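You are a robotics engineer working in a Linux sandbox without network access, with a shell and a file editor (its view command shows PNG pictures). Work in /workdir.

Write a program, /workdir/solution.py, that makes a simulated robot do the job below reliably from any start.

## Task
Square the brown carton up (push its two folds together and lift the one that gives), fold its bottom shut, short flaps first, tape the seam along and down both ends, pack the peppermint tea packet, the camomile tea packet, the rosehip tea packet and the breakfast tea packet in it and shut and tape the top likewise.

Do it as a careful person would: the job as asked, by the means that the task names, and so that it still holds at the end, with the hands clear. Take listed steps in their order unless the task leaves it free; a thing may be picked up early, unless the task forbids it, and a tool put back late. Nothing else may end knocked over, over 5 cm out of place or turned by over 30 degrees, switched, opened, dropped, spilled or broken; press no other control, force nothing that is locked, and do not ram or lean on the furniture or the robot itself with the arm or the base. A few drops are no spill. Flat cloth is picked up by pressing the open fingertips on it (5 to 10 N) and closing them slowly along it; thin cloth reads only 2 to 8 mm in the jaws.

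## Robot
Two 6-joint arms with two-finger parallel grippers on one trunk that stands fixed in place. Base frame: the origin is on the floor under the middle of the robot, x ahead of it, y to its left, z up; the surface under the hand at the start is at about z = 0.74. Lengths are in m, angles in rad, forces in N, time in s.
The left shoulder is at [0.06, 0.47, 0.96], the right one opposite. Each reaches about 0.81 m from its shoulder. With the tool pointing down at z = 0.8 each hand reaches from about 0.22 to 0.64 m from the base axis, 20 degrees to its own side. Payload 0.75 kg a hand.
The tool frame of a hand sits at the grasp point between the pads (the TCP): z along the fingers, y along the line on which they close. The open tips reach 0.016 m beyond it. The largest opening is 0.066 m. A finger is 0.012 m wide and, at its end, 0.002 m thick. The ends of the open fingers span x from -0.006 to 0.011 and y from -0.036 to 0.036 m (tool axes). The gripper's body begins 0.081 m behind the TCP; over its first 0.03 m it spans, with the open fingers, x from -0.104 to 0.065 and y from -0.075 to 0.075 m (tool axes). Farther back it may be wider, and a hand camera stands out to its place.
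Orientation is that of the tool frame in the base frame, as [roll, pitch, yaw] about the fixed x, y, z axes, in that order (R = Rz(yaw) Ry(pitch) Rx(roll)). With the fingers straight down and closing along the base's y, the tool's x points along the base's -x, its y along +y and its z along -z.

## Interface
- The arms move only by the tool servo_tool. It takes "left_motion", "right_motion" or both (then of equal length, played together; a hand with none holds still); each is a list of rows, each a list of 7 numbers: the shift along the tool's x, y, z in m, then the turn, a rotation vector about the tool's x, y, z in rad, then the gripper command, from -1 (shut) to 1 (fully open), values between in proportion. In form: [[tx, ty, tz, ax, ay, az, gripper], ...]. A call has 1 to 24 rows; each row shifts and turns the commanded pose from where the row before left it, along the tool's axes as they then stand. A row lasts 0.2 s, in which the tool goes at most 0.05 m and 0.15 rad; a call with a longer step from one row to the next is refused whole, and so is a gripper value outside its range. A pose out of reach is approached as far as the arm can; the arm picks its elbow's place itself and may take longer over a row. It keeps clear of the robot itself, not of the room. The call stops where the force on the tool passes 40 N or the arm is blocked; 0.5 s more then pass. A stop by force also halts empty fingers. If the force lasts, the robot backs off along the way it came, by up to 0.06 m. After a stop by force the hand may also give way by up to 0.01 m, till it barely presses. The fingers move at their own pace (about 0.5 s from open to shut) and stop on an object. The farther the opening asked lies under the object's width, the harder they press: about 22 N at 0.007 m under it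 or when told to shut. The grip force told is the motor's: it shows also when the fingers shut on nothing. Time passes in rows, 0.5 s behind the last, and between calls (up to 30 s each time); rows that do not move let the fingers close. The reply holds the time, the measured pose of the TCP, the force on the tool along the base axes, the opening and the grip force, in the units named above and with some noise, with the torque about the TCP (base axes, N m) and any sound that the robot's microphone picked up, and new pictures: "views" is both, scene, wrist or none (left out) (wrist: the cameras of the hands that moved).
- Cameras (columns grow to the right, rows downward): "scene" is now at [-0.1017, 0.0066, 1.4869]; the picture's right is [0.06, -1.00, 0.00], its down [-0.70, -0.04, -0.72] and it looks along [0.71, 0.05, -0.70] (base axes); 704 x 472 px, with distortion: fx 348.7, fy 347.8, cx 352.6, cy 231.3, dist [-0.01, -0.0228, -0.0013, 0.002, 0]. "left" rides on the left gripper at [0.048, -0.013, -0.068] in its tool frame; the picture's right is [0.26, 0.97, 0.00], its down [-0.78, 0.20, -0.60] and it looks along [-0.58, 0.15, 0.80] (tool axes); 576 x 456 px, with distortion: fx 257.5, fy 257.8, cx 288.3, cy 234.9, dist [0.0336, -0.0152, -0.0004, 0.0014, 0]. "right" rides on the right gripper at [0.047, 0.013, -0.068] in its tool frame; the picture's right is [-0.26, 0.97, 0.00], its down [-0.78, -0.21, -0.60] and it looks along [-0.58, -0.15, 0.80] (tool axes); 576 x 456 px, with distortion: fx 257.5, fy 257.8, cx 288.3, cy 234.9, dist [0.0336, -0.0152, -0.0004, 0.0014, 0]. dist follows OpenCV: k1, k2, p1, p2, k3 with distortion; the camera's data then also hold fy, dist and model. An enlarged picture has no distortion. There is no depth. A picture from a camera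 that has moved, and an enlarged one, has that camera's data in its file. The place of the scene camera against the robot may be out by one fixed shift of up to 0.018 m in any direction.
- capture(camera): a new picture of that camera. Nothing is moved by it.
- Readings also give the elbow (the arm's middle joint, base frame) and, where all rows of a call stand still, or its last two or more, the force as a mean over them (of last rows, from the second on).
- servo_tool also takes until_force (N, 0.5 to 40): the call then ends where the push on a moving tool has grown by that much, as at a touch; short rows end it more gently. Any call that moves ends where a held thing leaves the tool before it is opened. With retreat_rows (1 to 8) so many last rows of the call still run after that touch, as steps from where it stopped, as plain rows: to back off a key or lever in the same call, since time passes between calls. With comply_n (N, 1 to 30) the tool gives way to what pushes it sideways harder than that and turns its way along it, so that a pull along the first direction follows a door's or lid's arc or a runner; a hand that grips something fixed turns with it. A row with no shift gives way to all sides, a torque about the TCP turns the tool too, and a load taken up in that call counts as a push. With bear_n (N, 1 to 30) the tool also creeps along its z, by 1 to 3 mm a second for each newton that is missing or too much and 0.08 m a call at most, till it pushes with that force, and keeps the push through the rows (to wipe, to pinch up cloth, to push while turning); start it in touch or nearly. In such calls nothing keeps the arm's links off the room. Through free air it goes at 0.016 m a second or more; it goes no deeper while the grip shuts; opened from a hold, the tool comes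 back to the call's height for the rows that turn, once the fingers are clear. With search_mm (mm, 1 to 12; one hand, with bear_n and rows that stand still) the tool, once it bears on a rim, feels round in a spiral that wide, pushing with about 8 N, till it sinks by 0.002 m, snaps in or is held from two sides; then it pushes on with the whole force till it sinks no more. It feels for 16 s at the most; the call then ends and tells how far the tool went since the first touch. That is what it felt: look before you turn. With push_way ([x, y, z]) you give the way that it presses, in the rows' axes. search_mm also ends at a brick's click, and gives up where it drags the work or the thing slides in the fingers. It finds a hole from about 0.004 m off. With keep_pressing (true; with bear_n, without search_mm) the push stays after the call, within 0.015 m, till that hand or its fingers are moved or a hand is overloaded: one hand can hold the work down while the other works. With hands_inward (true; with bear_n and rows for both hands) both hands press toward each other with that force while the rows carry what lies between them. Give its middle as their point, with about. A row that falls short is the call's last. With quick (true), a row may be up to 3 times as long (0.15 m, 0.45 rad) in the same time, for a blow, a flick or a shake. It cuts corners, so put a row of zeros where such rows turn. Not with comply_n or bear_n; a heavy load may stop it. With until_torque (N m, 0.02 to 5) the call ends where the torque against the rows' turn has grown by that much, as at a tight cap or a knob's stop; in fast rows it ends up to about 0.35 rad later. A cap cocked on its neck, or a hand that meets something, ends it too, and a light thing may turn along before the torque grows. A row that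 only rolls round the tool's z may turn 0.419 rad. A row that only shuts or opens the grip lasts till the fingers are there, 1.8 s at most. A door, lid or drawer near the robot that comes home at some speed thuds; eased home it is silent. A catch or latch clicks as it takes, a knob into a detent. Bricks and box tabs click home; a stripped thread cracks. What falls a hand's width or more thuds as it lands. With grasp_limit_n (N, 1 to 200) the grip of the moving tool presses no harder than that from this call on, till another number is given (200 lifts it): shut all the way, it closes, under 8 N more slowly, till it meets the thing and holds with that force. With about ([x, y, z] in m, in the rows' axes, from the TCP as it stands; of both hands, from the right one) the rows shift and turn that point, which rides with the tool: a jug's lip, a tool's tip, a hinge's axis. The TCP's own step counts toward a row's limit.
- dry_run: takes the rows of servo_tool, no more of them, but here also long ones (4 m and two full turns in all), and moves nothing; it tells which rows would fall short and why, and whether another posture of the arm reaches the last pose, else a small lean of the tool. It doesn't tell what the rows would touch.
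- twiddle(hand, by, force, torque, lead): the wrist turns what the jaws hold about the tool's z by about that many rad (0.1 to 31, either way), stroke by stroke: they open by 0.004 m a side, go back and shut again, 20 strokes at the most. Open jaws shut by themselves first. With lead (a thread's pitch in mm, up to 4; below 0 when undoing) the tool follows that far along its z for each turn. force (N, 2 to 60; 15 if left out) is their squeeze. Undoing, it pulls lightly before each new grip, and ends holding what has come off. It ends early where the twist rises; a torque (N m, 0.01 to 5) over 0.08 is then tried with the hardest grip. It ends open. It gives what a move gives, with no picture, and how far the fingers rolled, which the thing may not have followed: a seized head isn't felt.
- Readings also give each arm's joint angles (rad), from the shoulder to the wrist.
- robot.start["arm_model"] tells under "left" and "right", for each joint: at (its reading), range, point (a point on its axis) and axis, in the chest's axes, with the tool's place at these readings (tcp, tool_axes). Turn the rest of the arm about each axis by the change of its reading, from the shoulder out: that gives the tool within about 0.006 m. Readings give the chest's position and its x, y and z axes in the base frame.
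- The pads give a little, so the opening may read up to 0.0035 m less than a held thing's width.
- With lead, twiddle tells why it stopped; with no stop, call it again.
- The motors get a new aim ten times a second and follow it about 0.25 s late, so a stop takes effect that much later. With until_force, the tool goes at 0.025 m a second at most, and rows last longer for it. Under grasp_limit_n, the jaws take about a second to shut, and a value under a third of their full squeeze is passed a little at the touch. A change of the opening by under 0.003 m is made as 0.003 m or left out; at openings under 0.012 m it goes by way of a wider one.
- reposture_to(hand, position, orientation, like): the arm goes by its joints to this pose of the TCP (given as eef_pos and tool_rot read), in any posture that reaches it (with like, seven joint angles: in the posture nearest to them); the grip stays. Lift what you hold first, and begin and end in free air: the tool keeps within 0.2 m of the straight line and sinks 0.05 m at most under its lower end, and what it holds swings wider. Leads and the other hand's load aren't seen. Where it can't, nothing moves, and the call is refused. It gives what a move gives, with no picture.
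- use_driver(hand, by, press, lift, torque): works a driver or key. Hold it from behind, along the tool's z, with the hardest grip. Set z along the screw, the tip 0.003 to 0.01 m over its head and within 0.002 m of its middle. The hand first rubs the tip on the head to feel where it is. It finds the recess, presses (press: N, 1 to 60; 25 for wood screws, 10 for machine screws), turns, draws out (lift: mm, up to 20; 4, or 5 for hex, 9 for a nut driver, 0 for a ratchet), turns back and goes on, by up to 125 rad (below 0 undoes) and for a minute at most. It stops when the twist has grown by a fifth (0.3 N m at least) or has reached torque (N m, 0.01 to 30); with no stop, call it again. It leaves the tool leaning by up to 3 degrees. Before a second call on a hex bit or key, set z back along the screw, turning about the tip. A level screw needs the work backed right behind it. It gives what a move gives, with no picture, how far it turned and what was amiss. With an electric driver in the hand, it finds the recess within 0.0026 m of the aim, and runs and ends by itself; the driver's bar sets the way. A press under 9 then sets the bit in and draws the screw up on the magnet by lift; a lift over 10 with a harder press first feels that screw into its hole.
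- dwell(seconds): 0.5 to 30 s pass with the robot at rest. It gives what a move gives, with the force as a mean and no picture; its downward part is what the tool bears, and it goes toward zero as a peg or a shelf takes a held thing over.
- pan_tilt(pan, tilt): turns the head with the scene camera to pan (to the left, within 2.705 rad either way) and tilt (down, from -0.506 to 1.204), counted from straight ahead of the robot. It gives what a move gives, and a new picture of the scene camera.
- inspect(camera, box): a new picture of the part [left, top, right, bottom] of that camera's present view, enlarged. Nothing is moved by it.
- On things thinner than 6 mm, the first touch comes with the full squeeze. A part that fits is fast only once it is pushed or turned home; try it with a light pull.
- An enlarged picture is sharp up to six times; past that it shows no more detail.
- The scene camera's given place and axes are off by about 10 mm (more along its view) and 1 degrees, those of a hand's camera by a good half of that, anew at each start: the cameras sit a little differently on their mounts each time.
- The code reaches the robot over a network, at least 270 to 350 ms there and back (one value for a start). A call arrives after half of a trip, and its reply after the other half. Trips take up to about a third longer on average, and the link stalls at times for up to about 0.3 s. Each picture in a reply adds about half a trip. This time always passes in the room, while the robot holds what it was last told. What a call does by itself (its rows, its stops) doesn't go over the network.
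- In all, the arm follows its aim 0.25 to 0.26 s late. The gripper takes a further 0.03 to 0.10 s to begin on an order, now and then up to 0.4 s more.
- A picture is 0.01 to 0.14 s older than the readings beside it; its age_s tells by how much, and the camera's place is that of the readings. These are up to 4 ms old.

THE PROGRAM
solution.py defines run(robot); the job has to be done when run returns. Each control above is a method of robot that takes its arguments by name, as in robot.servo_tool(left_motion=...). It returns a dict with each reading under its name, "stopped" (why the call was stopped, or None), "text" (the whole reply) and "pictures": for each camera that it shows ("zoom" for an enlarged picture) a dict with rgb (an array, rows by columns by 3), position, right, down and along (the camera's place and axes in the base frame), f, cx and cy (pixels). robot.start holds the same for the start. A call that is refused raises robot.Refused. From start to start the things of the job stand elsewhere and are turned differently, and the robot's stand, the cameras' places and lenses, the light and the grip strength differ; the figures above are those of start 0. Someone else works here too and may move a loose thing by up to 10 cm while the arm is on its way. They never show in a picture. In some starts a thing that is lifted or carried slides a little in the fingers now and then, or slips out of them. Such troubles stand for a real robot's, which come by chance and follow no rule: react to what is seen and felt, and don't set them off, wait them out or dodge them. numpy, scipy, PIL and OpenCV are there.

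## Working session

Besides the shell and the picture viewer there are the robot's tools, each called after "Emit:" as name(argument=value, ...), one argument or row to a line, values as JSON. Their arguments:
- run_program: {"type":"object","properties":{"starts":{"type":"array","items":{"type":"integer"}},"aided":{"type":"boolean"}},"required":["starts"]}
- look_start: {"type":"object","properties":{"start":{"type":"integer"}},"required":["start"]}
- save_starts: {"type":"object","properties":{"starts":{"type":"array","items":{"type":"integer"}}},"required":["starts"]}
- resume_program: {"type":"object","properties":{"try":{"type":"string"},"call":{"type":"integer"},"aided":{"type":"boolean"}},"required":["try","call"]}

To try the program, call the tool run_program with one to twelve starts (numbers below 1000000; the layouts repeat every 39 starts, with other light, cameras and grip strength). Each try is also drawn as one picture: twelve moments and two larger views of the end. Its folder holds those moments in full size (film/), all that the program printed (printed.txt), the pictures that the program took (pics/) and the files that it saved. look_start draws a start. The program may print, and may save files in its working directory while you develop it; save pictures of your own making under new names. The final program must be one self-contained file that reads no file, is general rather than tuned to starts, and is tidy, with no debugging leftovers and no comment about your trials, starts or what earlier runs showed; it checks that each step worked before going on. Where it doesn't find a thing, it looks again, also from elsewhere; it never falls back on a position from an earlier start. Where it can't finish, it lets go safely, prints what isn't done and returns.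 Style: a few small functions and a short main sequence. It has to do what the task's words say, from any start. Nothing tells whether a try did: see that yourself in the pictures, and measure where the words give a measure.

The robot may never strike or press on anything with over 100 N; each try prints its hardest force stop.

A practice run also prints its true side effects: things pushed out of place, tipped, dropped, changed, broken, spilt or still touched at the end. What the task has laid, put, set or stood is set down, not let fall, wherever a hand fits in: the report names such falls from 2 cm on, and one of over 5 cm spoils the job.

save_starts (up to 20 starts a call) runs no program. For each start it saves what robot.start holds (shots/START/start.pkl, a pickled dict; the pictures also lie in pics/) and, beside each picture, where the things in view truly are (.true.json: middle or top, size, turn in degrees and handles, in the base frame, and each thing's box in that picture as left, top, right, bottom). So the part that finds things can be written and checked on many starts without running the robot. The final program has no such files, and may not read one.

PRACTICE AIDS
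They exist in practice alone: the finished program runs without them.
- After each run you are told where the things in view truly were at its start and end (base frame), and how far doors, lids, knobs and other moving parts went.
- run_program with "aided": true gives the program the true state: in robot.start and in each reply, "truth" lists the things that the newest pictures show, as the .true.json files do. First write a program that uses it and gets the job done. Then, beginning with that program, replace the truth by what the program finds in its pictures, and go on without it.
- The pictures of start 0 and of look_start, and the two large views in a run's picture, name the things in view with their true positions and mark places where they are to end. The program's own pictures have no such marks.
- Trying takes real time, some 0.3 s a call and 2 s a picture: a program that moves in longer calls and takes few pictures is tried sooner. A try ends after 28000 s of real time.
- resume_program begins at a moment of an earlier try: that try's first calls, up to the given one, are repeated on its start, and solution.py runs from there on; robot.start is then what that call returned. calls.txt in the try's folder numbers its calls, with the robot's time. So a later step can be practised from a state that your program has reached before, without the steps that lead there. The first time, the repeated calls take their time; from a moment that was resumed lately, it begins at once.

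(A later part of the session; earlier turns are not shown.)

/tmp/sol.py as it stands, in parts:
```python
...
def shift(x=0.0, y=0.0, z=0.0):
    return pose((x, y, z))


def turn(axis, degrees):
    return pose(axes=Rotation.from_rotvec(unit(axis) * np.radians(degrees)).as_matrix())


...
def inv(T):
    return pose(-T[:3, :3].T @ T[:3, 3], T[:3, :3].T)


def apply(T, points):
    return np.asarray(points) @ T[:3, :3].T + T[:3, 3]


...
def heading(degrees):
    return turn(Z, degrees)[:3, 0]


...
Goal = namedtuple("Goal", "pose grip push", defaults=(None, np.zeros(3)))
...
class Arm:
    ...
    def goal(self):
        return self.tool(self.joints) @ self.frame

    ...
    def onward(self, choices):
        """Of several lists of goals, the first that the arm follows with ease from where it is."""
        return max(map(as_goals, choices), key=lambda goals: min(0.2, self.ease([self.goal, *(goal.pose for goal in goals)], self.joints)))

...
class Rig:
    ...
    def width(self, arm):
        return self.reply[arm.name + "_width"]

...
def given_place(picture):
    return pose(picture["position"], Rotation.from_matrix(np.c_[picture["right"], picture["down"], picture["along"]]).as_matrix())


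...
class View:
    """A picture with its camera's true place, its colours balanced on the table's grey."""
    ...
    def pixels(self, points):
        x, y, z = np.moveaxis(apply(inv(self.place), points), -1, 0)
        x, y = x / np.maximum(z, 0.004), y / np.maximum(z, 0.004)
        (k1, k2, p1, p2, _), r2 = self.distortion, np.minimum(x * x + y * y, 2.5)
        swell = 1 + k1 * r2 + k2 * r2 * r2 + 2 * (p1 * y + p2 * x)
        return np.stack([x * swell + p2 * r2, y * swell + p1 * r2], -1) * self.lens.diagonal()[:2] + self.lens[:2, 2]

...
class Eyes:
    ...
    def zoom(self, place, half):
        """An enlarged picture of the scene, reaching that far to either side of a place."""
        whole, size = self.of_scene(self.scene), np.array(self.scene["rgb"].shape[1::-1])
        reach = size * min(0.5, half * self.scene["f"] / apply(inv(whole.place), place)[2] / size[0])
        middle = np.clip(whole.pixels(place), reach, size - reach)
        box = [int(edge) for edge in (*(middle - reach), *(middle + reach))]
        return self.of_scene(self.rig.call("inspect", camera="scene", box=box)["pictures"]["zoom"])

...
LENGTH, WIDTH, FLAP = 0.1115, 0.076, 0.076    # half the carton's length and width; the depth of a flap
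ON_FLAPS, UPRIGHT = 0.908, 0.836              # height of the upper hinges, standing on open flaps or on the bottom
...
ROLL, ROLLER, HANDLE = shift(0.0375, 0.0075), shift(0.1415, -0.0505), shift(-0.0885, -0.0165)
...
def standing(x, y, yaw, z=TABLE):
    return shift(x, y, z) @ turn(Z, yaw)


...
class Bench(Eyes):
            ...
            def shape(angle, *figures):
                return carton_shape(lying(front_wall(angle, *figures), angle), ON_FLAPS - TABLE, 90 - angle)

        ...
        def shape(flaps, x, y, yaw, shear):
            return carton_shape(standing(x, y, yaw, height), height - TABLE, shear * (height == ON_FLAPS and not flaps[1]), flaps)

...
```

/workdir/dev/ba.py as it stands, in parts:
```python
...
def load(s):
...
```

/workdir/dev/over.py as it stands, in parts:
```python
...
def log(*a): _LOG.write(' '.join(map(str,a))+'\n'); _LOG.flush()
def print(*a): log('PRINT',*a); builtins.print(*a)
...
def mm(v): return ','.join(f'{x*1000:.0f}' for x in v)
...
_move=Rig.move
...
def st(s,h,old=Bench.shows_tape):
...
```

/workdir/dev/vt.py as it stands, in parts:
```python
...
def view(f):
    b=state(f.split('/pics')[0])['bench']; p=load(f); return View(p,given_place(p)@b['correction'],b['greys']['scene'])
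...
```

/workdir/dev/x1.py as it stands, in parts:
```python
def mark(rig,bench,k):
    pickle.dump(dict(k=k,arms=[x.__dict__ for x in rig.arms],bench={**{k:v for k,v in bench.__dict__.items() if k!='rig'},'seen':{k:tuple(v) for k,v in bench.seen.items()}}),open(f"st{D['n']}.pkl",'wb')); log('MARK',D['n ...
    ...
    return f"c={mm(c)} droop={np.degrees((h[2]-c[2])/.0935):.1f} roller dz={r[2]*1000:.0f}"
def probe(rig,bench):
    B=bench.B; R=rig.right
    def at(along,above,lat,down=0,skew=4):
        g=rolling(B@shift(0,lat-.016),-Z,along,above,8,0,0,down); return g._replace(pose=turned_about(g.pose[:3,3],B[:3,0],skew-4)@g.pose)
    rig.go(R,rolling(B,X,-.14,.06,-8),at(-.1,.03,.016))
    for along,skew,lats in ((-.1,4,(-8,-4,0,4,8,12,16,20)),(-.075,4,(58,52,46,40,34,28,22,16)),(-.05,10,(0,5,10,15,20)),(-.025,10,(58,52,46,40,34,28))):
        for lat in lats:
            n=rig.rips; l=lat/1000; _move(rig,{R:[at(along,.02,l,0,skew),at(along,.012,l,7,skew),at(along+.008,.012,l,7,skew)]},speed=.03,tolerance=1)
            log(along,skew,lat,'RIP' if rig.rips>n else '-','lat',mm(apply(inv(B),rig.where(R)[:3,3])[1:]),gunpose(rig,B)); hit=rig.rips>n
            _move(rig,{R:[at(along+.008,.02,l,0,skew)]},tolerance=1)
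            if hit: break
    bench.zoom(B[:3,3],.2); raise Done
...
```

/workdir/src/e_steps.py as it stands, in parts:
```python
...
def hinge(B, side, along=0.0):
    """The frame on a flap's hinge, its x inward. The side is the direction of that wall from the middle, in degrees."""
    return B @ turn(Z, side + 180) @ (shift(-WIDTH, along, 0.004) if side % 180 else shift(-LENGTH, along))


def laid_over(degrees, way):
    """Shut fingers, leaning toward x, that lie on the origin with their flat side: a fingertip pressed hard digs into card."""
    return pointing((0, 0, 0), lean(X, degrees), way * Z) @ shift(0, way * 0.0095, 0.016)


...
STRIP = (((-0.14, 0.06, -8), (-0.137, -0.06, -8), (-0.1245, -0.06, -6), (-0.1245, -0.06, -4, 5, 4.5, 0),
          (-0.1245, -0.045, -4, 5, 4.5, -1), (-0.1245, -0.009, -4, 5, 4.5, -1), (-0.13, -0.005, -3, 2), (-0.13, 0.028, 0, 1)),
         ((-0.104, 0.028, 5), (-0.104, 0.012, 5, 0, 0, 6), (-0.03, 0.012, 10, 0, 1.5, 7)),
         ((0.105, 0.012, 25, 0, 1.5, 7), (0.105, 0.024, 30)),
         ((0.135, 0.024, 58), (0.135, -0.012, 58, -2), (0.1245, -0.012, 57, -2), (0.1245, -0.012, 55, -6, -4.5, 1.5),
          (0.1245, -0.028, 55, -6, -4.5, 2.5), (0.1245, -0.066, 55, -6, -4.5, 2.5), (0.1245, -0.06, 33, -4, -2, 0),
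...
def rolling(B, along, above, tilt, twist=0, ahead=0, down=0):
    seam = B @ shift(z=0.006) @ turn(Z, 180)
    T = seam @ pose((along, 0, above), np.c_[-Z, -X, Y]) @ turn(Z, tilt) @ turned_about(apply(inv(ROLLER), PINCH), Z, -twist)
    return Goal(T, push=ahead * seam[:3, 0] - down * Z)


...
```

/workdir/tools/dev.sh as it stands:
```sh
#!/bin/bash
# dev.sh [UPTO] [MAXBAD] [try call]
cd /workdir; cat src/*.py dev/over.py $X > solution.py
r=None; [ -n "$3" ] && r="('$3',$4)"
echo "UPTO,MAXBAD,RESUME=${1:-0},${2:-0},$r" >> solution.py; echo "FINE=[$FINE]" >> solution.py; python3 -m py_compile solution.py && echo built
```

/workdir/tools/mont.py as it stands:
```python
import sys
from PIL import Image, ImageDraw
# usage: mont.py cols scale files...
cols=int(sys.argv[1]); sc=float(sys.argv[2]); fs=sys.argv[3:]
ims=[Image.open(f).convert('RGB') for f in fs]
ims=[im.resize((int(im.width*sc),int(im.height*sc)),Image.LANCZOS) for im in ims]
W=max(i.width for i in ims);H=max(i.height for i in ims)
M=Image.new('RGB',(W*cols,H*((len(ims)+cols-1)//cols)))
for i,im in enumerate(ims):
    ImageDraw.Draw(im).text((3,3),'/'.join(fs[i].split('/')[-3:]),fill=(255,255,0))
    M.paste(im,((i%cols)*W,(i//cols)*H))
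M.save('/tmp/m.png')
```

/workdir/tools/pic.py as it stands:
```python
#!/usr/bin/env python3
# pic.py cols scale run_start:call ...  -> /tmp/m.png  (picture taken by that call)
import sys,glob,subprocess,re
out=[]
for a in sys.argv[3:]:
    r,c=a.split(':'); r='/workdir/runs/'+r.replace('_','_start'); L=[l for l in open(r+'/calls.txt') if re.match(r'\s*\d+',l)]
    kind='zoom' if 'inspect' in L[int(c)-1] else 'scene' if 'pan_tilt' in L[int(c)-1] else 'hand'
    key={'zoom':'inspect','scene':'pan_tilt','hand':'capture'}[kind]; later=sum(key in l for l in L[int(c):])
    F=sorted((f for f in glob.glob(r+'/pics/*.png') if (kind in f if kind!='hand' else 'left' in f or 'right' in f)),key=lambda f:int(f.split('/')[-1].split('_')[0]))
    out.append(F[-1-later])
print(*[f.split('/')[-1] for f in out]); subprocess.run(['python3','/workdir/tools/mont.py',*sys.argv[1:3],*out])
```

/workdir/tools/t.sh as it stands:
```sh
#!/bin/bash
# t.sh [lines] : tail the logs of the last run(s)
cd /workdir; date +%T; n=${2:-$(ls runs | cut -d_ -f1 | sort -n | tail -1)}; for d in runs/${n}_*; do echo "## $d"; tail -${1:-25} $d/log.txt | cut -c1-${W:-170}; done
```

View /tmp/m.png

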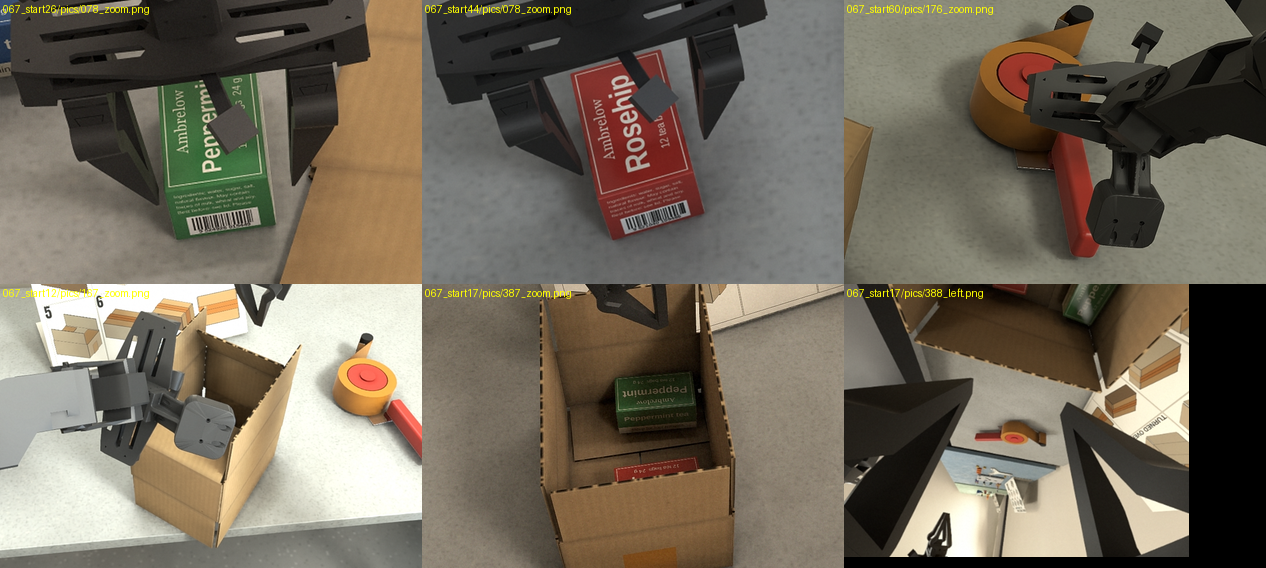

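```bash
cd /workdir && tools/pic.py 3 0.6 067_36:218 067_36:259 067_36:455 067_36:497 >/dev/null; python3 - <<'EOF'
import cv2,numpy as np
m=cv2.imread('/tmp/m.png'); h=m.shape[0]//2; w=m.shape[1]//3
for i,f in enumerate(('/workdir/runs/067_start22/fit206_ok.jpg','/workdir/runs/067_start36/fit454_ok.jpg')): m[h:2*h,w*(i+1):w*(i+2)]=cv2.resize(cv2.imread(f),(w,h),interpolation=cv2.INTER_AREA)
cv2.imwrite('/tmp/m.png',m)
EOF
sed -n '84,104p' runs/067_start36/log.txt | cut -c1-110; grep -B9 "does not run off" runs/067_start13/log.txt | cut -c1-150
```

```text
[188] L1237/1207/889/881 r:395,-675,751 e=0,0,4 w=43 F=-3,2,3 
[191] L1237/1207/889/883 r:397,-677,751 e=2,-2,4 w=22 F=-2,2,1 
[192] L1237/1207/891 r:395,-674,838 e=-0,1,1 w=22 F=4,-5,-7 
[195] held gun -1,-0,-2 [-0.   1.6  0. ] ('true c', '-2,4,-8', 'h', '-2,3,-8')
   [197] >> ['heard: rip']
   [198] >> ['heard: rip']
[198] L1250 r:469,-193,941 e=-1,2,-2 w=22 F=1,-0,-8 | box 423,-56,864,142.0,t90 bb90 bt2 bw93 fb89 lb90 rb90 r
   [199] >> ['heard: rip, rip, rip']
[199] L1250 r:387,-134,925 e=-6,3,-1 w=22 F=5,2,4 | box 423,-56,864,142.0,t90 bb90 bt2 bw93 fb90 lb90 rb90 rw8
[200] L1248 l:383,-52,917 e=-2,2,-0 w=0 F=-4,5,17 | box 424,-56,864,142.0,t90 bb90 bw93 fb90 lb90 lw87 rb90 rw
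   [201] >> ['heard: rip, rip, rip, rip']
[202] L1250 r:286,-55,940 e=1,1,2 w=22 F=-0,-8,-8 
   [203] >> ['heard: rip']
   [204] >> ['heard: rip, rip']
   [205] >> ['heard: snap']
[205] L1250 r:371,-118,985 e=1,0,1 w=22 F=-5,-5,-8 | box 424,-56,864,143.0,t90 bb90 bw93 fb90 lb90 lw87 rb90 r
[206] L1253 r:341,-266,1006 e=2,3,2 w=22 F=5,2,-0 
[207] L1254 l:345,15,1015 e=0,-1,-2 w=0 F=4,-4,-2 | box 423,-53,864,143.0,t90 bb90 bw93 fb90 lb90 lw87 rb90 rw
[211] L1256/1226 r:396,-676,761 e=3,0,6 w=22 F=-3,3,2 | box 423,-53,864,143.0,t90 
[213] L1256/1228 r:395,-675,751 e=1,1,2 w=43 F=-2,4,2 
[214] L1256/1229 r:394,-677,842 e=0,-1,3 w=43 F=3,-3,-4 
[186] L1250 r:476,-188,937 e=-2,2,-6 w=22 F=0,-0,-8 | box 424,-54,864,141.0,t90 bb90 bw93 fb89 ft2 lb90 rb90 rw87
   [187] >> ['heard: rip, rip, rip']
[187] L1250 r:398,-128,928 e=-4,3,2 w=22 F=4,3,6 | box 424,-54,864,141.0,t90 bb90 bw93 fb90 ft2 lb90 rb90 rw87
[188] L1248 l:392,-45,919 e=-2,4,1 w=0 F=-2,1,17 | box 423,-54,864,141.0,t90 bb90 bw93 fb90 ft2 lb90 lw87 rb90 rw87
   [189] >> ['heard: rip, rip, rip, rip']
[190] L1250 r:294,-52,938 e=0,-2,0 w=22 F=0,-8,-7 | box 423,-55,864,141.0,t90 bb90 bw93 fb90 ft2 lb90 lw87 rb90 rw87
   [192] >> ['heard: snap']
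[193] L1250 r:382,-114,987 e=4,-1,3 w=23 F=-5,-4,-8 | box 423,-55,864,141.0,t90 bb90 bw93 fb90 lb90 lw87 rb90 rw87
TROUBLE at [1492, 1373, 1251, 26]
PRINT seal: the tape does not run off the roll
```

View /tmp/m.png

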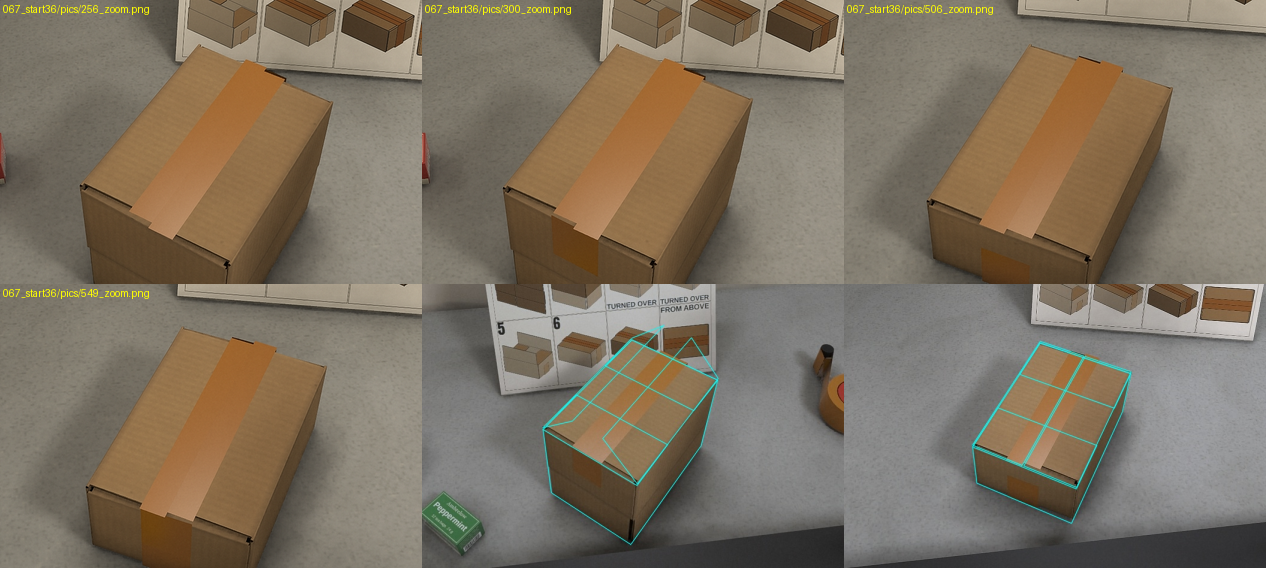

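```bash
cd /workdir && cat > tools/tp.py <<'EOF'
import glob,re,sys
for f in sorted(glob.glob(f'/workdir/runs/{sys.argv[1]}_*/log.txt')):
    t=open(f).read()
    for m in re.finditer(r'\[(\d+)\] held gun (.*?)\n(.*?)(tape diffs.*?\n|PRINT.*?\n)',t,re.S):
        g=re.findall(r'-?[\d.]+',m[2]); s=''
        for l in m[3].split('\n'):
            if 'heard' in l: s+=''.join(w[0] for w in re.findall('rip|snap',l))+'.'
            elif re.match(r'\[\d+\] L\d+ r:',l): s+='|'
        print(f.split('start')[1].split('/')[0],m[1],'slip',g[0],g[2],g[4],'c',*g[6:9],'h',*g[9:12],s,(' '.join(m[4].split()[-int(sys.argv[2]):]) if 'diffs' in m[4] else m[4][6:45].strip()))
EOF
python3 tools/tp.py 067 1
```

```text
13 183 slip -3 4 -0.9 c 0 -4 4 h 0 -5 5 r.|rrr.|rrrr.|s.| seal: the tape does not run off the rol
13 230 slip -2 1 0.1 c -0 -5 5 h -0 -5 4 r.r.|rrr.|rrrr.|r.s.|| 39.]
13 439 slip -3 3 -0.8 c -1 -5 3 h -1 -6 4 rsr.r.|rrr.|rrrr.|r.s.|| 2.]
13 481 slip -4 4 -1.1 c 0 -5 3 h 0 -5 4 rsr.r.|rrr.|rrrr.|r.s.|| 3.]
13 523 slip -5 4 -0.9 c -1 -5 3 h -1 -6 4 rsr.r.|rrr.|rrrr.|rr.srs.|| 45.]
17 191 slip -1 5 -1.1 c -2 3 0 h -1 1 1 r.r.|rrr.|rrrr.|r.rs.|| 2.]
17 232 slip -3 3 -0.3 c -1 3 1 h -1 2 1 r.r.|rrr.|rrrr.|r.rs.|| 50.]
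18 166 slip -9 7 -7.3 c 1 -1 11 h 2 -2 10 rr.|rrr.|rrrr.|rr.s.|| 29.]
18 374 slip -8 1 -0.2 c -1 -2 10 h -1 -3 11 rsr.r.|rrr.|rrrr.|rr.s.|| 1.]
18 415 slip -4 1 -0.2 c -0 -1 10 h -0 -3 11 rsr.r.|rrr.|rrrr.|rr.srs.|| 26.]
22 184 slip -2 4 -0.3 c -1 -2 4 h -1 -3 4 r.r.|rrr.|rrrr.|rr.s.|| 34.]
22 236 slip -1 3 -0.2 c -1 -3 5 h -1 -4 5 r.r.|rr.|rrrr.|rr.s.|| 40.]
22 288 slip -2 4 -0.3 c -1 -3 4 h -1 -3 4 r.r.|rrr.|rrrr.|rr.s.|| 42.]
23 192 slip -6 7 -7.5 c 1 5 3 h 1 5 3 r.r.|rrr.|rrrr.|rr.s.|| 39.]
32 196 slip -7 10 -8.8 c -1 -6 -8 h -1 -6 -8 rr.|rrr.|rrrr.|rr.s.|| 53.]
32 406 slip -0 -0 0.9 c -1 -6 -7 h -1 -7 -7 rsr.r.|rrr.|rrrr.|rr.srs.|| 51.]
36 195 slip -1 -2 1.6 c -2 4 -8 h -2 3 -8 r.r.|rrr.|rrrr.|r.rr.s.|| 4.]
36 236 slip -4 7 -7.5 c -3 4 -7 h -3 3 -7 r.r.|rrr.|rrrr.|rr.s.|| 50.]
36 432 slip -5 9 -7.3 c -3 5 -8 h -4 3 -7 rsr.r.|rrr.|rrrr.|r.rr.s.|| 0.]
36 474 slip -4 8 -7.3 c -3 4 -8 h -4 3 -7 rsr.r.|rrr.|rrrr.|r.rsrs.|| 52.]
```

```bash
cd /workdir && python3 - <<'EOF'
s=open('dev/x2.py').read()
head=s[:s.index('def probe')]
open('dev/over.py','a').write(head.replace("c['yaw']-180,ON_FLAPS)","(c['yaw']+90)%180-90,ON_FLAPS if c['centre'][2]>.83 else UPRIGHT)").replace("m=D['T']['brown carton inside']; m=m.get('top',m.get('centre'));","m=np.array(c['centre'])-.076*heading((c['yaw']+90)%180);")+'''def roller(rig):
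    if 'red tape gun' not in D['new']: return '?'
    P=inv(truebox())@truegun(rig)@ROLLER; return f"({mm(P[:3,3])} t{np.degrees(np.arctan2(P[0,0],-P[2,0])):.0f} w{rig.width(rig.right)*1000:.1f})"
''')
EOF
cat > dev/x2.py <<'EOF'
def probe(rig,bench):
    B=bench.B; left,R=rig.arms
    def go(*rows):
        out=[]
        for r in rows:
            n=rig.rips; _move(rig,{R:[rolling(B,*r)]},speed=.03,tolerance=1)
            if len(r)>4: out.append(roller(rig)+'R'*(rig.rips-n))
        log(*out)
    def look():
        _move(rig,{R:[rolling(B,.15,.04,20),rolling(B,0,.07,0)]}); v=bench.zoom(B[:3,3],.2)
        px=v.pixels(apply(B,np.array([(-LENGTH,0,-z/1000) for z in (8,16,24,32,40,48,56)])[:,None]+np.outer((-0.012,0.012,-0.045,0.045),Y)))
        c=cv2.remap(cv2.blur(v.rgb,(5,5)),px.astype(np.float32),None,cv2.INTER_LINEAR); log('   seen',(np.abs(c[:,:2].sum(1)/c[:,2:].sum(1)-1).max(1)*100).round())
    pins=[hinge(B,90,-0.035)@turn(Z,skew)@laid_over(76,np.sign(left.goal[2,1])) for skew in (30,45)]
    pinning=left.onward([shift(z=0.02)@left.goal,shift(z=0.02)@T,Goal(T,push=-12*Z)] for T in pins)
    go(*STRIP[0]); go(*STRIP[1]); rig.go(left,*pinning); go(*STRIP[2]); mark(rig,bench,8)
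    for d in (-.024,-.034,-.044,-.054,-.066):
        go(*STRIP[3][:4],(.1245,d,55,-6,-4.5,2.5),(.14,d+.01,55)); look()
    raise Done
def shut(rig,bench,h): pass
def tape(rig,bench,h): probe(rig,bench)
EOF
X=dev/x2.py tools/dev.sh 9 0 062_start44 184
```

```text
built
```

Emit:
resume_program(
  try="062_start44",
  call=184,
  aided=true,
)

```text
start 44: the program crashed; ended at 489 s after 14 calls; force stops 0; side effects: tape gun is still touched; tea carton front bottom is still touched; picture: runs/068_start44/film.png
truly, at the start (base frame, m): brown carton middle [0.383, -0.083, 0.742], turned -3.0 degrees; peppermint tea packet middle [0.292, 0.18, 0.759], turned -120.0 degrees; brown carton inside top [0.381, -0.125, 0.818], turned -3.0 degrees; camomile tea packet middle [0.42, 0.395, 0.759], turned -38.0 degrees; rosehip tea packet middle [0.413, 0.156, 0.759], turned 14.0 degrees; breakfast tea packet middle [0.58, 0.198, 0.759], turned 91.0 degrees; brown carton left wall middle [0.348, -0.081, 0.748], turned to 2.0 degrees (shut 90.0, open 0.0); brown carton left top flap middle [0.352, 0.001, 0.748], turned to 0.0 degrees (shut 90.0, open 0.0); brown carton left bottom flap middle [0.344, -0.164, 0.748], turned to 0.0 degrees (shut 90.0, open 0.0); brown carton front top flap middle [0.387, 0.003, 0.742], turned to 0.0 degrees (shut 90.0, open 0.0); brown carton front bottom flap middle [0.379, -0.169, 0.742], turned to 0.0 degrees (shut 90.0, open 0.0); brown carton back wall middle [0.533, -0.09, 0.751], turned to 178.0 degrees (shut 90.0, open 0.0); brown carton back top flap middle [0.537, -0.004, 0.751], turned to 0.0 degrees (shut 90.0, open 0.0); brown carton back bottom flap middle [0.529, -0.176, 0.751], turned to 0.0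 degrees (shut 90.0, open 0.0); brown carton right top flap middle [0.572, -0.009, 0.744], turned to -0.0 degrees (shut 90.0, open 0.0)
truly, at the end (base frame, m): brown carton middle [0.43, -0.056, 0.864], turned 141.0 degrees; peppermint tea packet middle [0.377, 0.449, 0.759], turned 90.0 degrees; camomile tea packet middle [0.301, 0.345, 0.759], turned 91.0 degrees; rosehip tea packet middle [0.453, 0.462, 0.759], turned -90.0 degrees; breakfast tea packet middle [0.58, 0.198, 0.759], turned 91.0 degrees; brown carton front bottom flap middle [0.406, -0.085, 0.912], turned to 90.2 degrees (shut 90.0, open 0.0); red tape gun middle [0.276, -0.033, 1.085], turned -35.0 degrees; brown carton right bottom flap middle [0.321, -0.068, 0.908], turned to 90.0 degrees (shut 90.0, open 0.0); brown carton back bottom flap middle [0.352, -0.141, 0.912], turned to 90.3 degrees (shut 90.0, open 0.0); brown carton right wall middle [0.292, -0.043, 0.864], turned to 87.4 degrees (shut 90.0, open 0.0); brown carton left bottom flap middle [0.437, -0.158, 0.908], turned to 90.0 degrees (shut 90.0, open 0.0); brown carton back wall middle [0.328, -0.171, 0.864], turned to 92.6 degrees (shut 90.0, open 0.0); brown carton right top flap middle [0.292, -0.042, 0.781], turned to -0.0 degrees (shut 90.0, open 0.0); brown carton back top flap middle [0.328, -0.17, 0.778], turned to 0.4 degrees (shut 90.0, open 0.0); leaflet middle [0.742, -0.166, 0.873], turned -96.0 degrees
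truly, parts that move: brown carton left wall turns from 90 (shut) to 0 (open) degrees: 2 at the start, 2 to 87.4 on the way, 87.4 at the end; brown carton left top flap turns from 90 (shut) to 0 (open) degrees: 0 at the start, 0 to 0 on the way, 0 at the end; brown carton left bottom flap turns from 90 (shut) to 0 (open) degrees: 0 at the start, 0 to 90 on the way, 90 at the end; brown carton front top flap turns from 90 (shut) to 0 (open) degrees: 0 at the start, 0 to 0 on the way, 0 at the end; brown carton front bottom flap turns from 90 (shut) to 0 (open) degrees: 0 at the start, 0 to 90.3 on the way, 90.2 at the end; brown carton back wall turns from 90 (shut) to 0 (open) degrees: 178 at the start, 92.6 to 178 on the way, 92.6 at the end; brown carton back top flap turns from 90 (shut) to 0 (open) degrees: 0 at the start, -2.3 to 0.4 on the way, 0.4 at the end; brown carton back bottom flap turns from 90 (shut) to 0 (open) degrees: 0 at the start, 0 to 90.3 on the way, 90.3 at the end
Traceback (most recent call last):
  File "solution.py", line 1502, in run
    try: _run(robot)
         ~~~~^^^^^^^
  File "solution.py", line 1390, in run
    persist(rig, rig.arms, step, rig, bench, *arguments)
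    ~~~~~~~^^^^^^^^^^^^^^^^^^^^^^^^^^^^^^^^^^^^^^^^^^^^^
  File "solution.py", line 1498, in persist
    return _persist(rig,arms,once,*a)
  File "solution.py", line 1363, in persist
    return step(*arguments)
  File "solution.py", line 1492, in once
    try: return step(*a)
                ~~~~^^^^
  File "solution.py", line 1373, in seal
    tape(rig, bench, height)
    ~~~~^^^^^^^^^^^^^^^^^^^^
  File "solution.py", line 1551, in tape
    def tape(rig,bench,h): probe(rig,bench)
                           ~~~~~^^^^^^^^^^^
  File "solution.py", line 1546, in probe
    go(*STRIP[0]); go(*STRIP[1]); rig.go(left,*pinning); go(*STRIP[2]); mark(rig,bench,8)
                                                                        ^^^^
NameError: name 'mark' is not defined
```

```bash
cd /workdir && W=260 tools/t.sh 50 | grep -v "rip'"
```

```text
08:03:07
## runs/068_start44
=== 8 seal (0.908,) call 184 t=458.6
(125,1,-56 t-4 w23.2) (123,-0,-43 t-4 w23.6)R (121,-1,-6 t-5 w23.6)R
(107,3,17 t6 w21.8)R (24,2,17 t10 w21.8)RR
[196] L l:397,-53,919 e=-1,2,2 w=0 F=-6,6,16 | box 430,-55,864,141.0,t90 bb90 bw93 fb90 lb90 lw87 rb90 rw87
(-112,3,17 t24 w21.8)RRRR
Traceback (most recent call last):
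  File "solution.py", line 1502, in run
    try: _run(robot)
         ~~~~^^^^^^^
  File "solution.py", line 1390, in run
    persist(rig, rig.arms, step, rig, bench, *arguments)
    ~~~~~~~^^^^^^^^^^^^^^^^^^^^^^^^^^^^^^^^^^^^^^^^^^^^^
  File "solution.py", line 1498, in persist
    return _persist(rig,arms,once,*a)
  File "solution.py", line 1363, in persist
    return step(*arguments)
  File "solution.py", line 1492, in once
    try: return step(*a)
                ~~~~^^^^
  File "solution.py", line 1373, in seal
    tape(rig, bench, height)
    ~~~~^^^^^^^^^^^^^^^^^^^^
  File "solution.py", line 1551, in tape
    def tape(rig,bench,h): probe(rig,bench)
                           ~~~~~^^^^^^^^^^^
  File "solution.py", line 1546, in probe
    go(*STRIP[0]); go(*STRIP[1]); rig.go(left,*pinning); go(*STRIP[2]); mark(rig,bench,8)
                                                                        ^^^^
NameError: name 'mark' is not defined
```

```bash
cd /workdir && head -2 dev/x1.py >> dev/over.py && X=dev/x2.py tools/dev.sh 9 0 062_start44 184
```

```text
built
```

Emit:
resume_program(
  try="062_start44",
  call=184,
  aided=true,
)

```text
start 44: the program ran to its end; ended at 568 s after 54 calls; force stops 0; side effects: tape gun is still touched; tea carton front bottom is still touched; picture: runs/069_start44/film.png
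truly, at the start (base frame, m): brown carton middle [0.383, -0.083, 0.742], turned -3.0 degrees; peppermint tea packet middle [0.292, 0.18, 0.759], turned -120.0 degrees; brown carton inside top [0.381, -0.125, 0.818], turned -3.0 degrees; camomile tea packet middle [0.42, 0.395, 0.759], turned -38.0 degrees; rosehip tea packet middle [0.413, 0.156, 0.759], turned 14.0 degrees; breakfast tea packet middle [0.58, 0.198, 0.759], turned 91.0 degrees; brown carton left wall middle [0.348, -0.081, 0.748], turned to 2.0 degrees (shut 90.0, open 0.0); brown carton left top flap middle [0.352, 0.001, 0.748], turned to 0.0 degrees (shut 90.0, open 0.0); brown carton left bottom flap middle [0.344, -0.164, 0.748], turned to 0.0 degrees (shut 90.0, open 0.0); brown carton front top flap middle [0.387, 0.003, 0.742], turned to 0.0 degrees (shut 90.0, open 0.0); brown carton front bottom flap middle [0.379, -0.169, 0.742], turned to 0.0 degrees (shut 90.0, open 0.0); brown carton back wall middle [0.533, -0.09, 0.751], turned to 178.0 degrees (shut 90.0, open 0.0); brown carton back top flap middle [0.537, -0.004, 0.751], turned to 0.0 degrees (shut 90.0, open 0.0); brown carton back bottom flap middle [0.529, -0.176, 0.751], turned to 0.0 degrees (shut 90.0, open 0.0); brown carton right top flap middle [0.572, -0.009, 0.744], turned to -0.0 degrees (shut 90.0, open 0.0)
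truly, at the end (base frame, m): brown carton middle [0.433, -0.055, 0.864], turned 143.0 degrees; peppermint tea packet middle [0.377, 0.449, 0.759], turned 90.0 degrees; brown carton inside top [0.386, -0.116, 0.906], turned 143.0 degrees; camomile tea packet middle [0.301, 0.345, 0.759], turned 91.0 degrees; rosehip tea packet middle [0.453, 0.462, 0.759], turned -90.0 degrees; breakfast tea packet middle [0.58, 0.198, 0.759], turned 91.0 degrees; brown carton front bottom flap middle [0.41, -0.085, 0.912], turned to 89.9 degrees (shut 90.0, open 0.0); red tape gun middle [0.413, -0.149, 1.118], turned 133.0 degrees; brown carton right bottom flap middle [0.324, -0.071, 0.908], turned to 89.7 degrees (shut 90.0, open 0.0); brown carton back bottom flap middle [0.358, -0.143, 0.912], turned to 89.7 degrees (shut 90.0, open 0.0); brown carton right wall middle [0.295, -0.046, 0.864], turned to 87.4 degrees (shut 90.0, open 0.0); brown carton left bottom flap middle [0.443, -0.158, 0.908], turned to 89.7 degrees (shut 90.0, open 0.0); brown carton front top flap middle [0.433, -0.056, 0.778], turned to 0.7 degrees (shut 90.0, open 0.0); brown carton back wall middle [0.335, -0.173, 0.864], turned to 92.6 degrees (shut 90.0, open 0.0); brown carton left wall middle [0.472, -0.182, 0.864], turned to 87.4 degrees (shut 90.0, open 0.0); brown carton right top flap middle [0.295, -0.046, 0.781], turned to -0.0 degrees (shut 90.0, open 0.0)
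truly, parts that move: brown carton left wall turns from 90 (shut) to 0 (open) degrees: 2 at the start, 2 to 87.4 on the way, 87.4 at the end; brown carton left top flap turns from 90 (shut) to 0 (open) degrees: 0 at the start, 0 to 0 on the way, 0 at the end; brown carton left bottom flap turns from 90 (shut) to 0 (open) degrees: 0 at the start, 0 to 90 on the way, 89.7 at the end; brown carton front top flap turns from 90 (shut) to 0 (open) degrees: 0 at the start, 0 to 0.7 on the way, 0.7 at the end; brown carton front bottom flap turns from 90 (shut) to 0 (open) degrees: 0 at the start, 0 to 90.3 on the way, 89.9 at the end; brown carton back wall turns from 90 (shut) to 0 (open) degrees: 178 at the start, 92.6 to 178 on the way, 92.6 at the end; brown carton back top flap turns from 90 (shut) to 0 (open) degrees: 0 at the start, -2.3 to 0.5 on the way, 0.5 at the end; brown carton back bottom flap turns from 90 (shut) to 0 (open) degrees: 0 at the start, 0 to 90.3 on the way, 89.7 at the end
```

```bash
cd /workdir && W=200 tools/t.sh 50 | grep -v "rip'" | tail -18
```

```text
(-112,2,17 t24 w21.8)RRRR
MARK 198
(-127,-14,-11 t55 w23.6)R (-128,-14,-22 t54 w23.6)R
   [205] >> ['heard: snap']
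   seen [40. 36. 36. 37. 15.  1.  1.]
(-129,-9,-14 t55 w23.4)R (-127,-9,-29 t55 w23.2)
   [213] >> ['heard: snap']
   seen [39. 38. 38. 36.  4.  1.  2.]
(-128,-8,-14 t55 w23.2)R (-129,-10,-42 t54 w23.2)R
   [221] >> ['heard: snap']
   seen [40. 39. 37. 37. 37. 37. 20.]
(-128,-9,-15 t55 w23.2)R (-130,-7,-51 t55 w23.2)R
   [229] >> ['heard: snap']
   seen [40. 39. 38. 38. 38. 37.  5.]
(-129,-7,-15 t55 w23.2)R (-129,-8,-63 t55 w23.2)R
   [237] >> ['heard: snap']
   seen [40. 40. 38. 37. 38. 37.  2.]
END 238
```

```bash
cd /workdir
cat > dev/off.py <<'EOF'
import os,glob,re,json,pickle,sys
os.chdir('/workdir'); exec(''.join(open(f).read() for f in sorted(glob.glob('src/*.py'))))
np.set_printoptions(precision=2,suppress=True,linewidth=200)
def picfile(r,c):
    L=open(r+'/calls.txt').read().strip().split('\n'); assert 'inspect' in L[c-1],L[c-1]
    F=sorted(glob.glob(r+'/pics/*zoom.png'),key=lambda f:int(f.split('/')[-1].split('_')[0])); return F[-1-sum('inspect' in l for l in L[c:])]
_S={}
def state(r):
    if r not in _S: _S[r]=pickle.load(open(sorted(glob.glob(r+'/st*.pkl'),key=lambda f:int(re.findall(r'st(\d+)',f)[-1]))[-1],'rb'))['bench']
    return _S[r]
def zview(r,c):
    f=picfile(r,c); p=json.load(open(f[:-3]+'json')); p['rgb']=cv2.imread(f)[...,::-1]; b=state(r)
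    return View(p,given_place(p)@b['correction'],b['greys']['scene'])
EOF
cat > /tmp/t.py <<'EOF'
exec(open('/workdir/dev/off.py').read())
for r in sorted(glob.glob('runs/067_*')):
    t=open(r+'/log.txt').read()
    for m in re.finditer(r'\[(\d+)\] see carton  (-?\d+),(-?\d+),(-?\d+) .*?box \d+,-?\d+,(\d+).*\ntape diffs',t):
        c,x,y,yaw,z=map(int,m.groups()); B=standing(x/1e3,y/1e3,yaw,ON_FLAPS if z>830 else UPRIGHT); view=zview(r,c+1)
        places=[*((x,0,0.006) for x in np.linspace(-0.095,0.095,11)),*((-LENGTH,0,-z) for z in (.014,.028,.044))]
        px=view.pixels(apply(B,np.array(places)[:,None]+np.outer((-0.012,0.012,-0.045,0.045),Y)))
        col=cv2.remap(cv2.blur(view.rgb,(7,7)),px.astype(np.float32),None,cv2.INTER_LINEAR); a,b=col[:,:2].mean(1),col[:,2:].mean(1)
        red=lambda c:(c[:,0]-c[:,1]); hue=lambda c:60*(c[:,1]-c[:,2])/(c[:,0]-c[:,2]+1e-9)
        q=red(a)/(red(b)+1e-9); h=hue(b)-hue(a); print(r[-2:],c,'redness',q[:11].min().round(2),q[11:],'hue',h[:11].min().round(1),h[11:].round(1))
EOF
python3 /tmp/t.py
```

```text
13 252 redness 1.62 [1.69 1.65 1.75] hue 2.2 [2.3 2.8 3.4]
13 461 redness 1.6 [1.71 0.99 1.81] hue 2.6 [ 1.1 -0.5  1.6]
13 503 redness 1.63 [1.81 1.01 1.83] hue 2.7 [1.8 0.1 2.1]
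13 545 redness 1.61 [1.94 1.85 1.82] hue 2.6 [1.6 1.3 1.2]
17 213 redness 1.48 [0.96 1.01 0.97] hue 2.6 [-0.5  0.6 -0. ]
17 254 redness 1.5 [1.74 1.73 1.71] hue 2.1 [0.4 0.6 0.2]
18 188 redness 1.38 [1.7  1.65 1.67] hue 2.4 [3.6 3.5 4. ]Traceback (most recent call last):
  File "/tmp/t.py", line 5, in <module>
    c,x,y,yaw,z=map(int,m.groups()); B=standing(x/1e3,y/1e3,yaw,ON_FLAPS if z>830 else UPRIGHT); view=zview(r,c+1)
                                                                                                      ~~~~~^^^^^^^
  File "<string>", line 12, in zview
  File "<string>", line 5, in picfile
AssertionError: 397 987.6 s reposture_to
```

```bash
cd /workdir && for x in "13 pack:" "32 pack:" "12 ready:" "22 right.hand.is" "18 turn.over:" "32 ready:"; do set -- $x; echo "# $x"; grep -m1 -B4 -A3 "PRINT.*$2" runs/067_start$1/log.txt | grep -v "TROUBLE\|see packet" | cut -c1-230 | sed 's/| box.*t90//'; done
```

```text
# 13 pack:
[346] see carton  381,-3,0 (0, 0, 0, 0)  box 373,72,790,0.0,t90 
[350] L1326/1306/889/881 l:352,226,778 e=2,-2,15 w=64 F=-2,5,37 | bb90 bw93 fb90 lb90 lw87 rb90 rw87
PRINT pack: the left hand is not where it was sent
[351] L1354 l:352,225,778 e=2,-3,15 w=64 F=-4,4,37 
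[352] L1355 l:348,229,893 e=-2,1,-0 w=62 F=0,1,-4 
[356] see carton  381,-3,0 (0, 0, 0, 0)  box 373,72,790,0.0,t90 
# 32 pack:
[313] see carton  382,-3,-0 (0, 0, 0, 0)  box 373,81,790,1.0,t90 
[317] L1326/1306/889/881 l:518,281,776 e=4,-1,13 w=61 F=-2,0,14  bb90 bw93 fb90 lb90 lw87 rb90 rw87
PRINT pack: the left hand is not where it was sent
[318] L1354 l:519,281,776 e=4,-1,13 w=61 F=-2,0,13 
[319] L1355 l:515,282,891 e=1,0,-2 w=62 F=0,-0,-3  bb90 fb90 lb90 lw87 rb90 rw87
[323] see carton  382,-3,-0 (0, 0, 0, 0)  box 373,81,790,1.0,t90 
# 12 ready:
[36] L941/910/889/881 l:451,195,777 e=1,-3,14 w=62 F=-4,2,20 | bw178 lw2
PRINT lay ready: the left hand is not where it was sent
[37] L1354 l:452,194,777 e=2,-3,14 w=62 F=-2,2,19 
[38] L1355 l:449,197,891 e=-1,-0,-2 w=62 F=0,-1,-3 
[42] see lying_carton  462,-71,-101 2  box 466,-72,742,-101.0,t0 
# 22 right.hand.is
[130] L1140 l:328,-40,914 e=3,2,-1 w=0 F=-1,3,12  bw92 fb91 lb101 lw88 rb94 rw88
[131] L1142 r:310,-197,1047 e=3,-0,-1 w=66 F=3,6,1  bt2 bw92 fb90 lb90 lw88 rb90 rw88
[136] L1143 r:424,-128,926 e=5,2,12 w=0 F=-6,-4,22  bb80 bw92 fb90 ft4 lb90 lw88 rb90 rw88
PRINT seal: the right hand is not where it was sent
[137] L1354 r:424,-128,925 e=5,1,11 w=0 F=-5,-4,11  bb80 bw93 fb90 ft4 lb90 lw87 rb90 rw88
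[138] L1355 r:387,-221,985 e=-1,-0,-2 w=0 F=3,1,-1  bb44 bt3 bw88 fb90 ft-2 lb90 lw92 rb90 rw92
[139] L1354 l:323,-43,914 e=-2,-2,-1 w=0 F=-2,2,4  bb44 bt3 bw88 fb90 ft-2 lb90 lw92 rb90 rw92
# 18 turn.over:
   [197] >> ["right hand out of reach, approached as far as the arm can: row 9 (row 9: the arm can't take that pose from this posture; short by 0.012 m and 0.052 rad)"]
[197] L1283 SWEEP left cross=True dq=[-0.265 -0.724  0.367  0.548  0.984 -0.435] to [ 0.55   0.982  0.764 -1.752 -1.592  1.378]
[197] L1283 SWEEP right cross=True dq=[-0.351 -0.3   -0.287  0.243  0.801 -0.192] to [ 0.724 -0.205  2.74  -0.326 -0.816  0.177]
PRINT turn over: a move was stopped: out of reach
[198] L1354 r:422,-327,1062 e=-0,2,-0 w=60 F=0,0,1  bb90 bw93 fb90 lb90 lw87 rb90 rw87
[199] L1355 r:325,-365,1125 e=-2,1,3 w=60 F=-1,2,-2 
[200] L1354 l:598,191,1369 e=-3,0,10 w=0 F=-3,1,-2 
# 32 ready:
[53] L941/910/891 l:501,-14,809 e=-2,-0,-5 w=48 F=0,0,-4 
   [54] >> ['stopped in row 18 (left hand): the held thing left the tool; the commanded pose is now the measured one']
[54] L941/910 l:475,154,775 e=0,0,0 w=0 F=0,-1,1 
PRINT lay ready: a move was stopped: stopped in row 18 (left hand): the held thing left the tool; the commanded pose is now the measured one
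[55] L1354 l:476,156,775 e=1,2,0 w=0 F=-2,2,0 
[56] L1355 l:429,157,895 e=1,1,1 w=0 F=4,-4,-2 
[60] see lying_carton  407,-267,-58 2  box 401,-256,742,-57.0,t0 bw178
```

```bash
cd /workdir && grep " L1143 " runs/067_*/log.txt | sed 's/runs.067_start//; s/.log.txt:.*L1143//; s/| box.*t90//; s/ w=0//' | awk '{printf "%s %s %s %s", $1,$2,$3,$4; for(i=5;i<=NF;i++) if($i~/^b[bt][5-9][0-9]/) printf " %s",$i; print ""}'; for x in "13 pack:" "32 pack:" "12 ready:"; do set -- $x; grep -m1 -B8 -A9 "PRINT.*$2" runs/067_start$1/log.txt | grep "see packet" | awk '{printf "%s %s; ", substr($4,3,3),$NF}'; echo; done
```

```text
13 r:426,-127,922 e=4,-1,8 F=-7,-5,21 bb84
13 r:434,-135,840 e=-0,-2,-2 F=-4,-4,13
17 r:435,-137,914 e=2,-1,0 F=-1,-1,11 bb88
18 r:437,-129,923 e=7,1,9 F=-5,-3,22 bb82
18 r:436,-134,840 e=2,-2,-1 F=-5,-7,14
22 r:424,-128,926 e=5,2,12 F=-6,-4,22 bb80
22 r:417,-142,921 e=5,1,7 F=-4,-3,19 bb83
22 r:415,-140,914 e=2,-2,-0 F=-4,-4,15 bb90
22 r:415,-135,914 e=2,-2,-0 F=-7,-6,15 bb90
23 r:428,-124,925 e=3,2,11 F=-8,-4,23 bb82
32 r:436,-134,914 e=1,0,0 F=-4,-4,14 bb89
32 r:439,-138,839 e=-2,-1,-3 F=-1,-2,12
36 r:426,-132,914 e=1,1,-0 F=-2,-2,9 bb88
36 r:439,-136,840 e=-0,-0,-2 F=-8,-6,14
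60 r:447,-134,913 e=2,-0,-0 F=-2,-3,11 bb88
60 r:432,-104,918 e=3,1,4 F=-6,-4,19 bb85
60 r:439,-84,920 e=1,1,6 F=-4,-8,18 bb85
bre 346,255,90.0; bre 315,222,92.0; 
bre 503,321,91.0; bre 538,282,91.0; 
pep 457,197,175.0; cam 383,313,-64.0; ros 560,288,74.0; bre 573,109,35.0; pep 467,231,173.0; cam 383,313,-64.0; ros 560,288,74.0; bre 573,109,35.0; 
```

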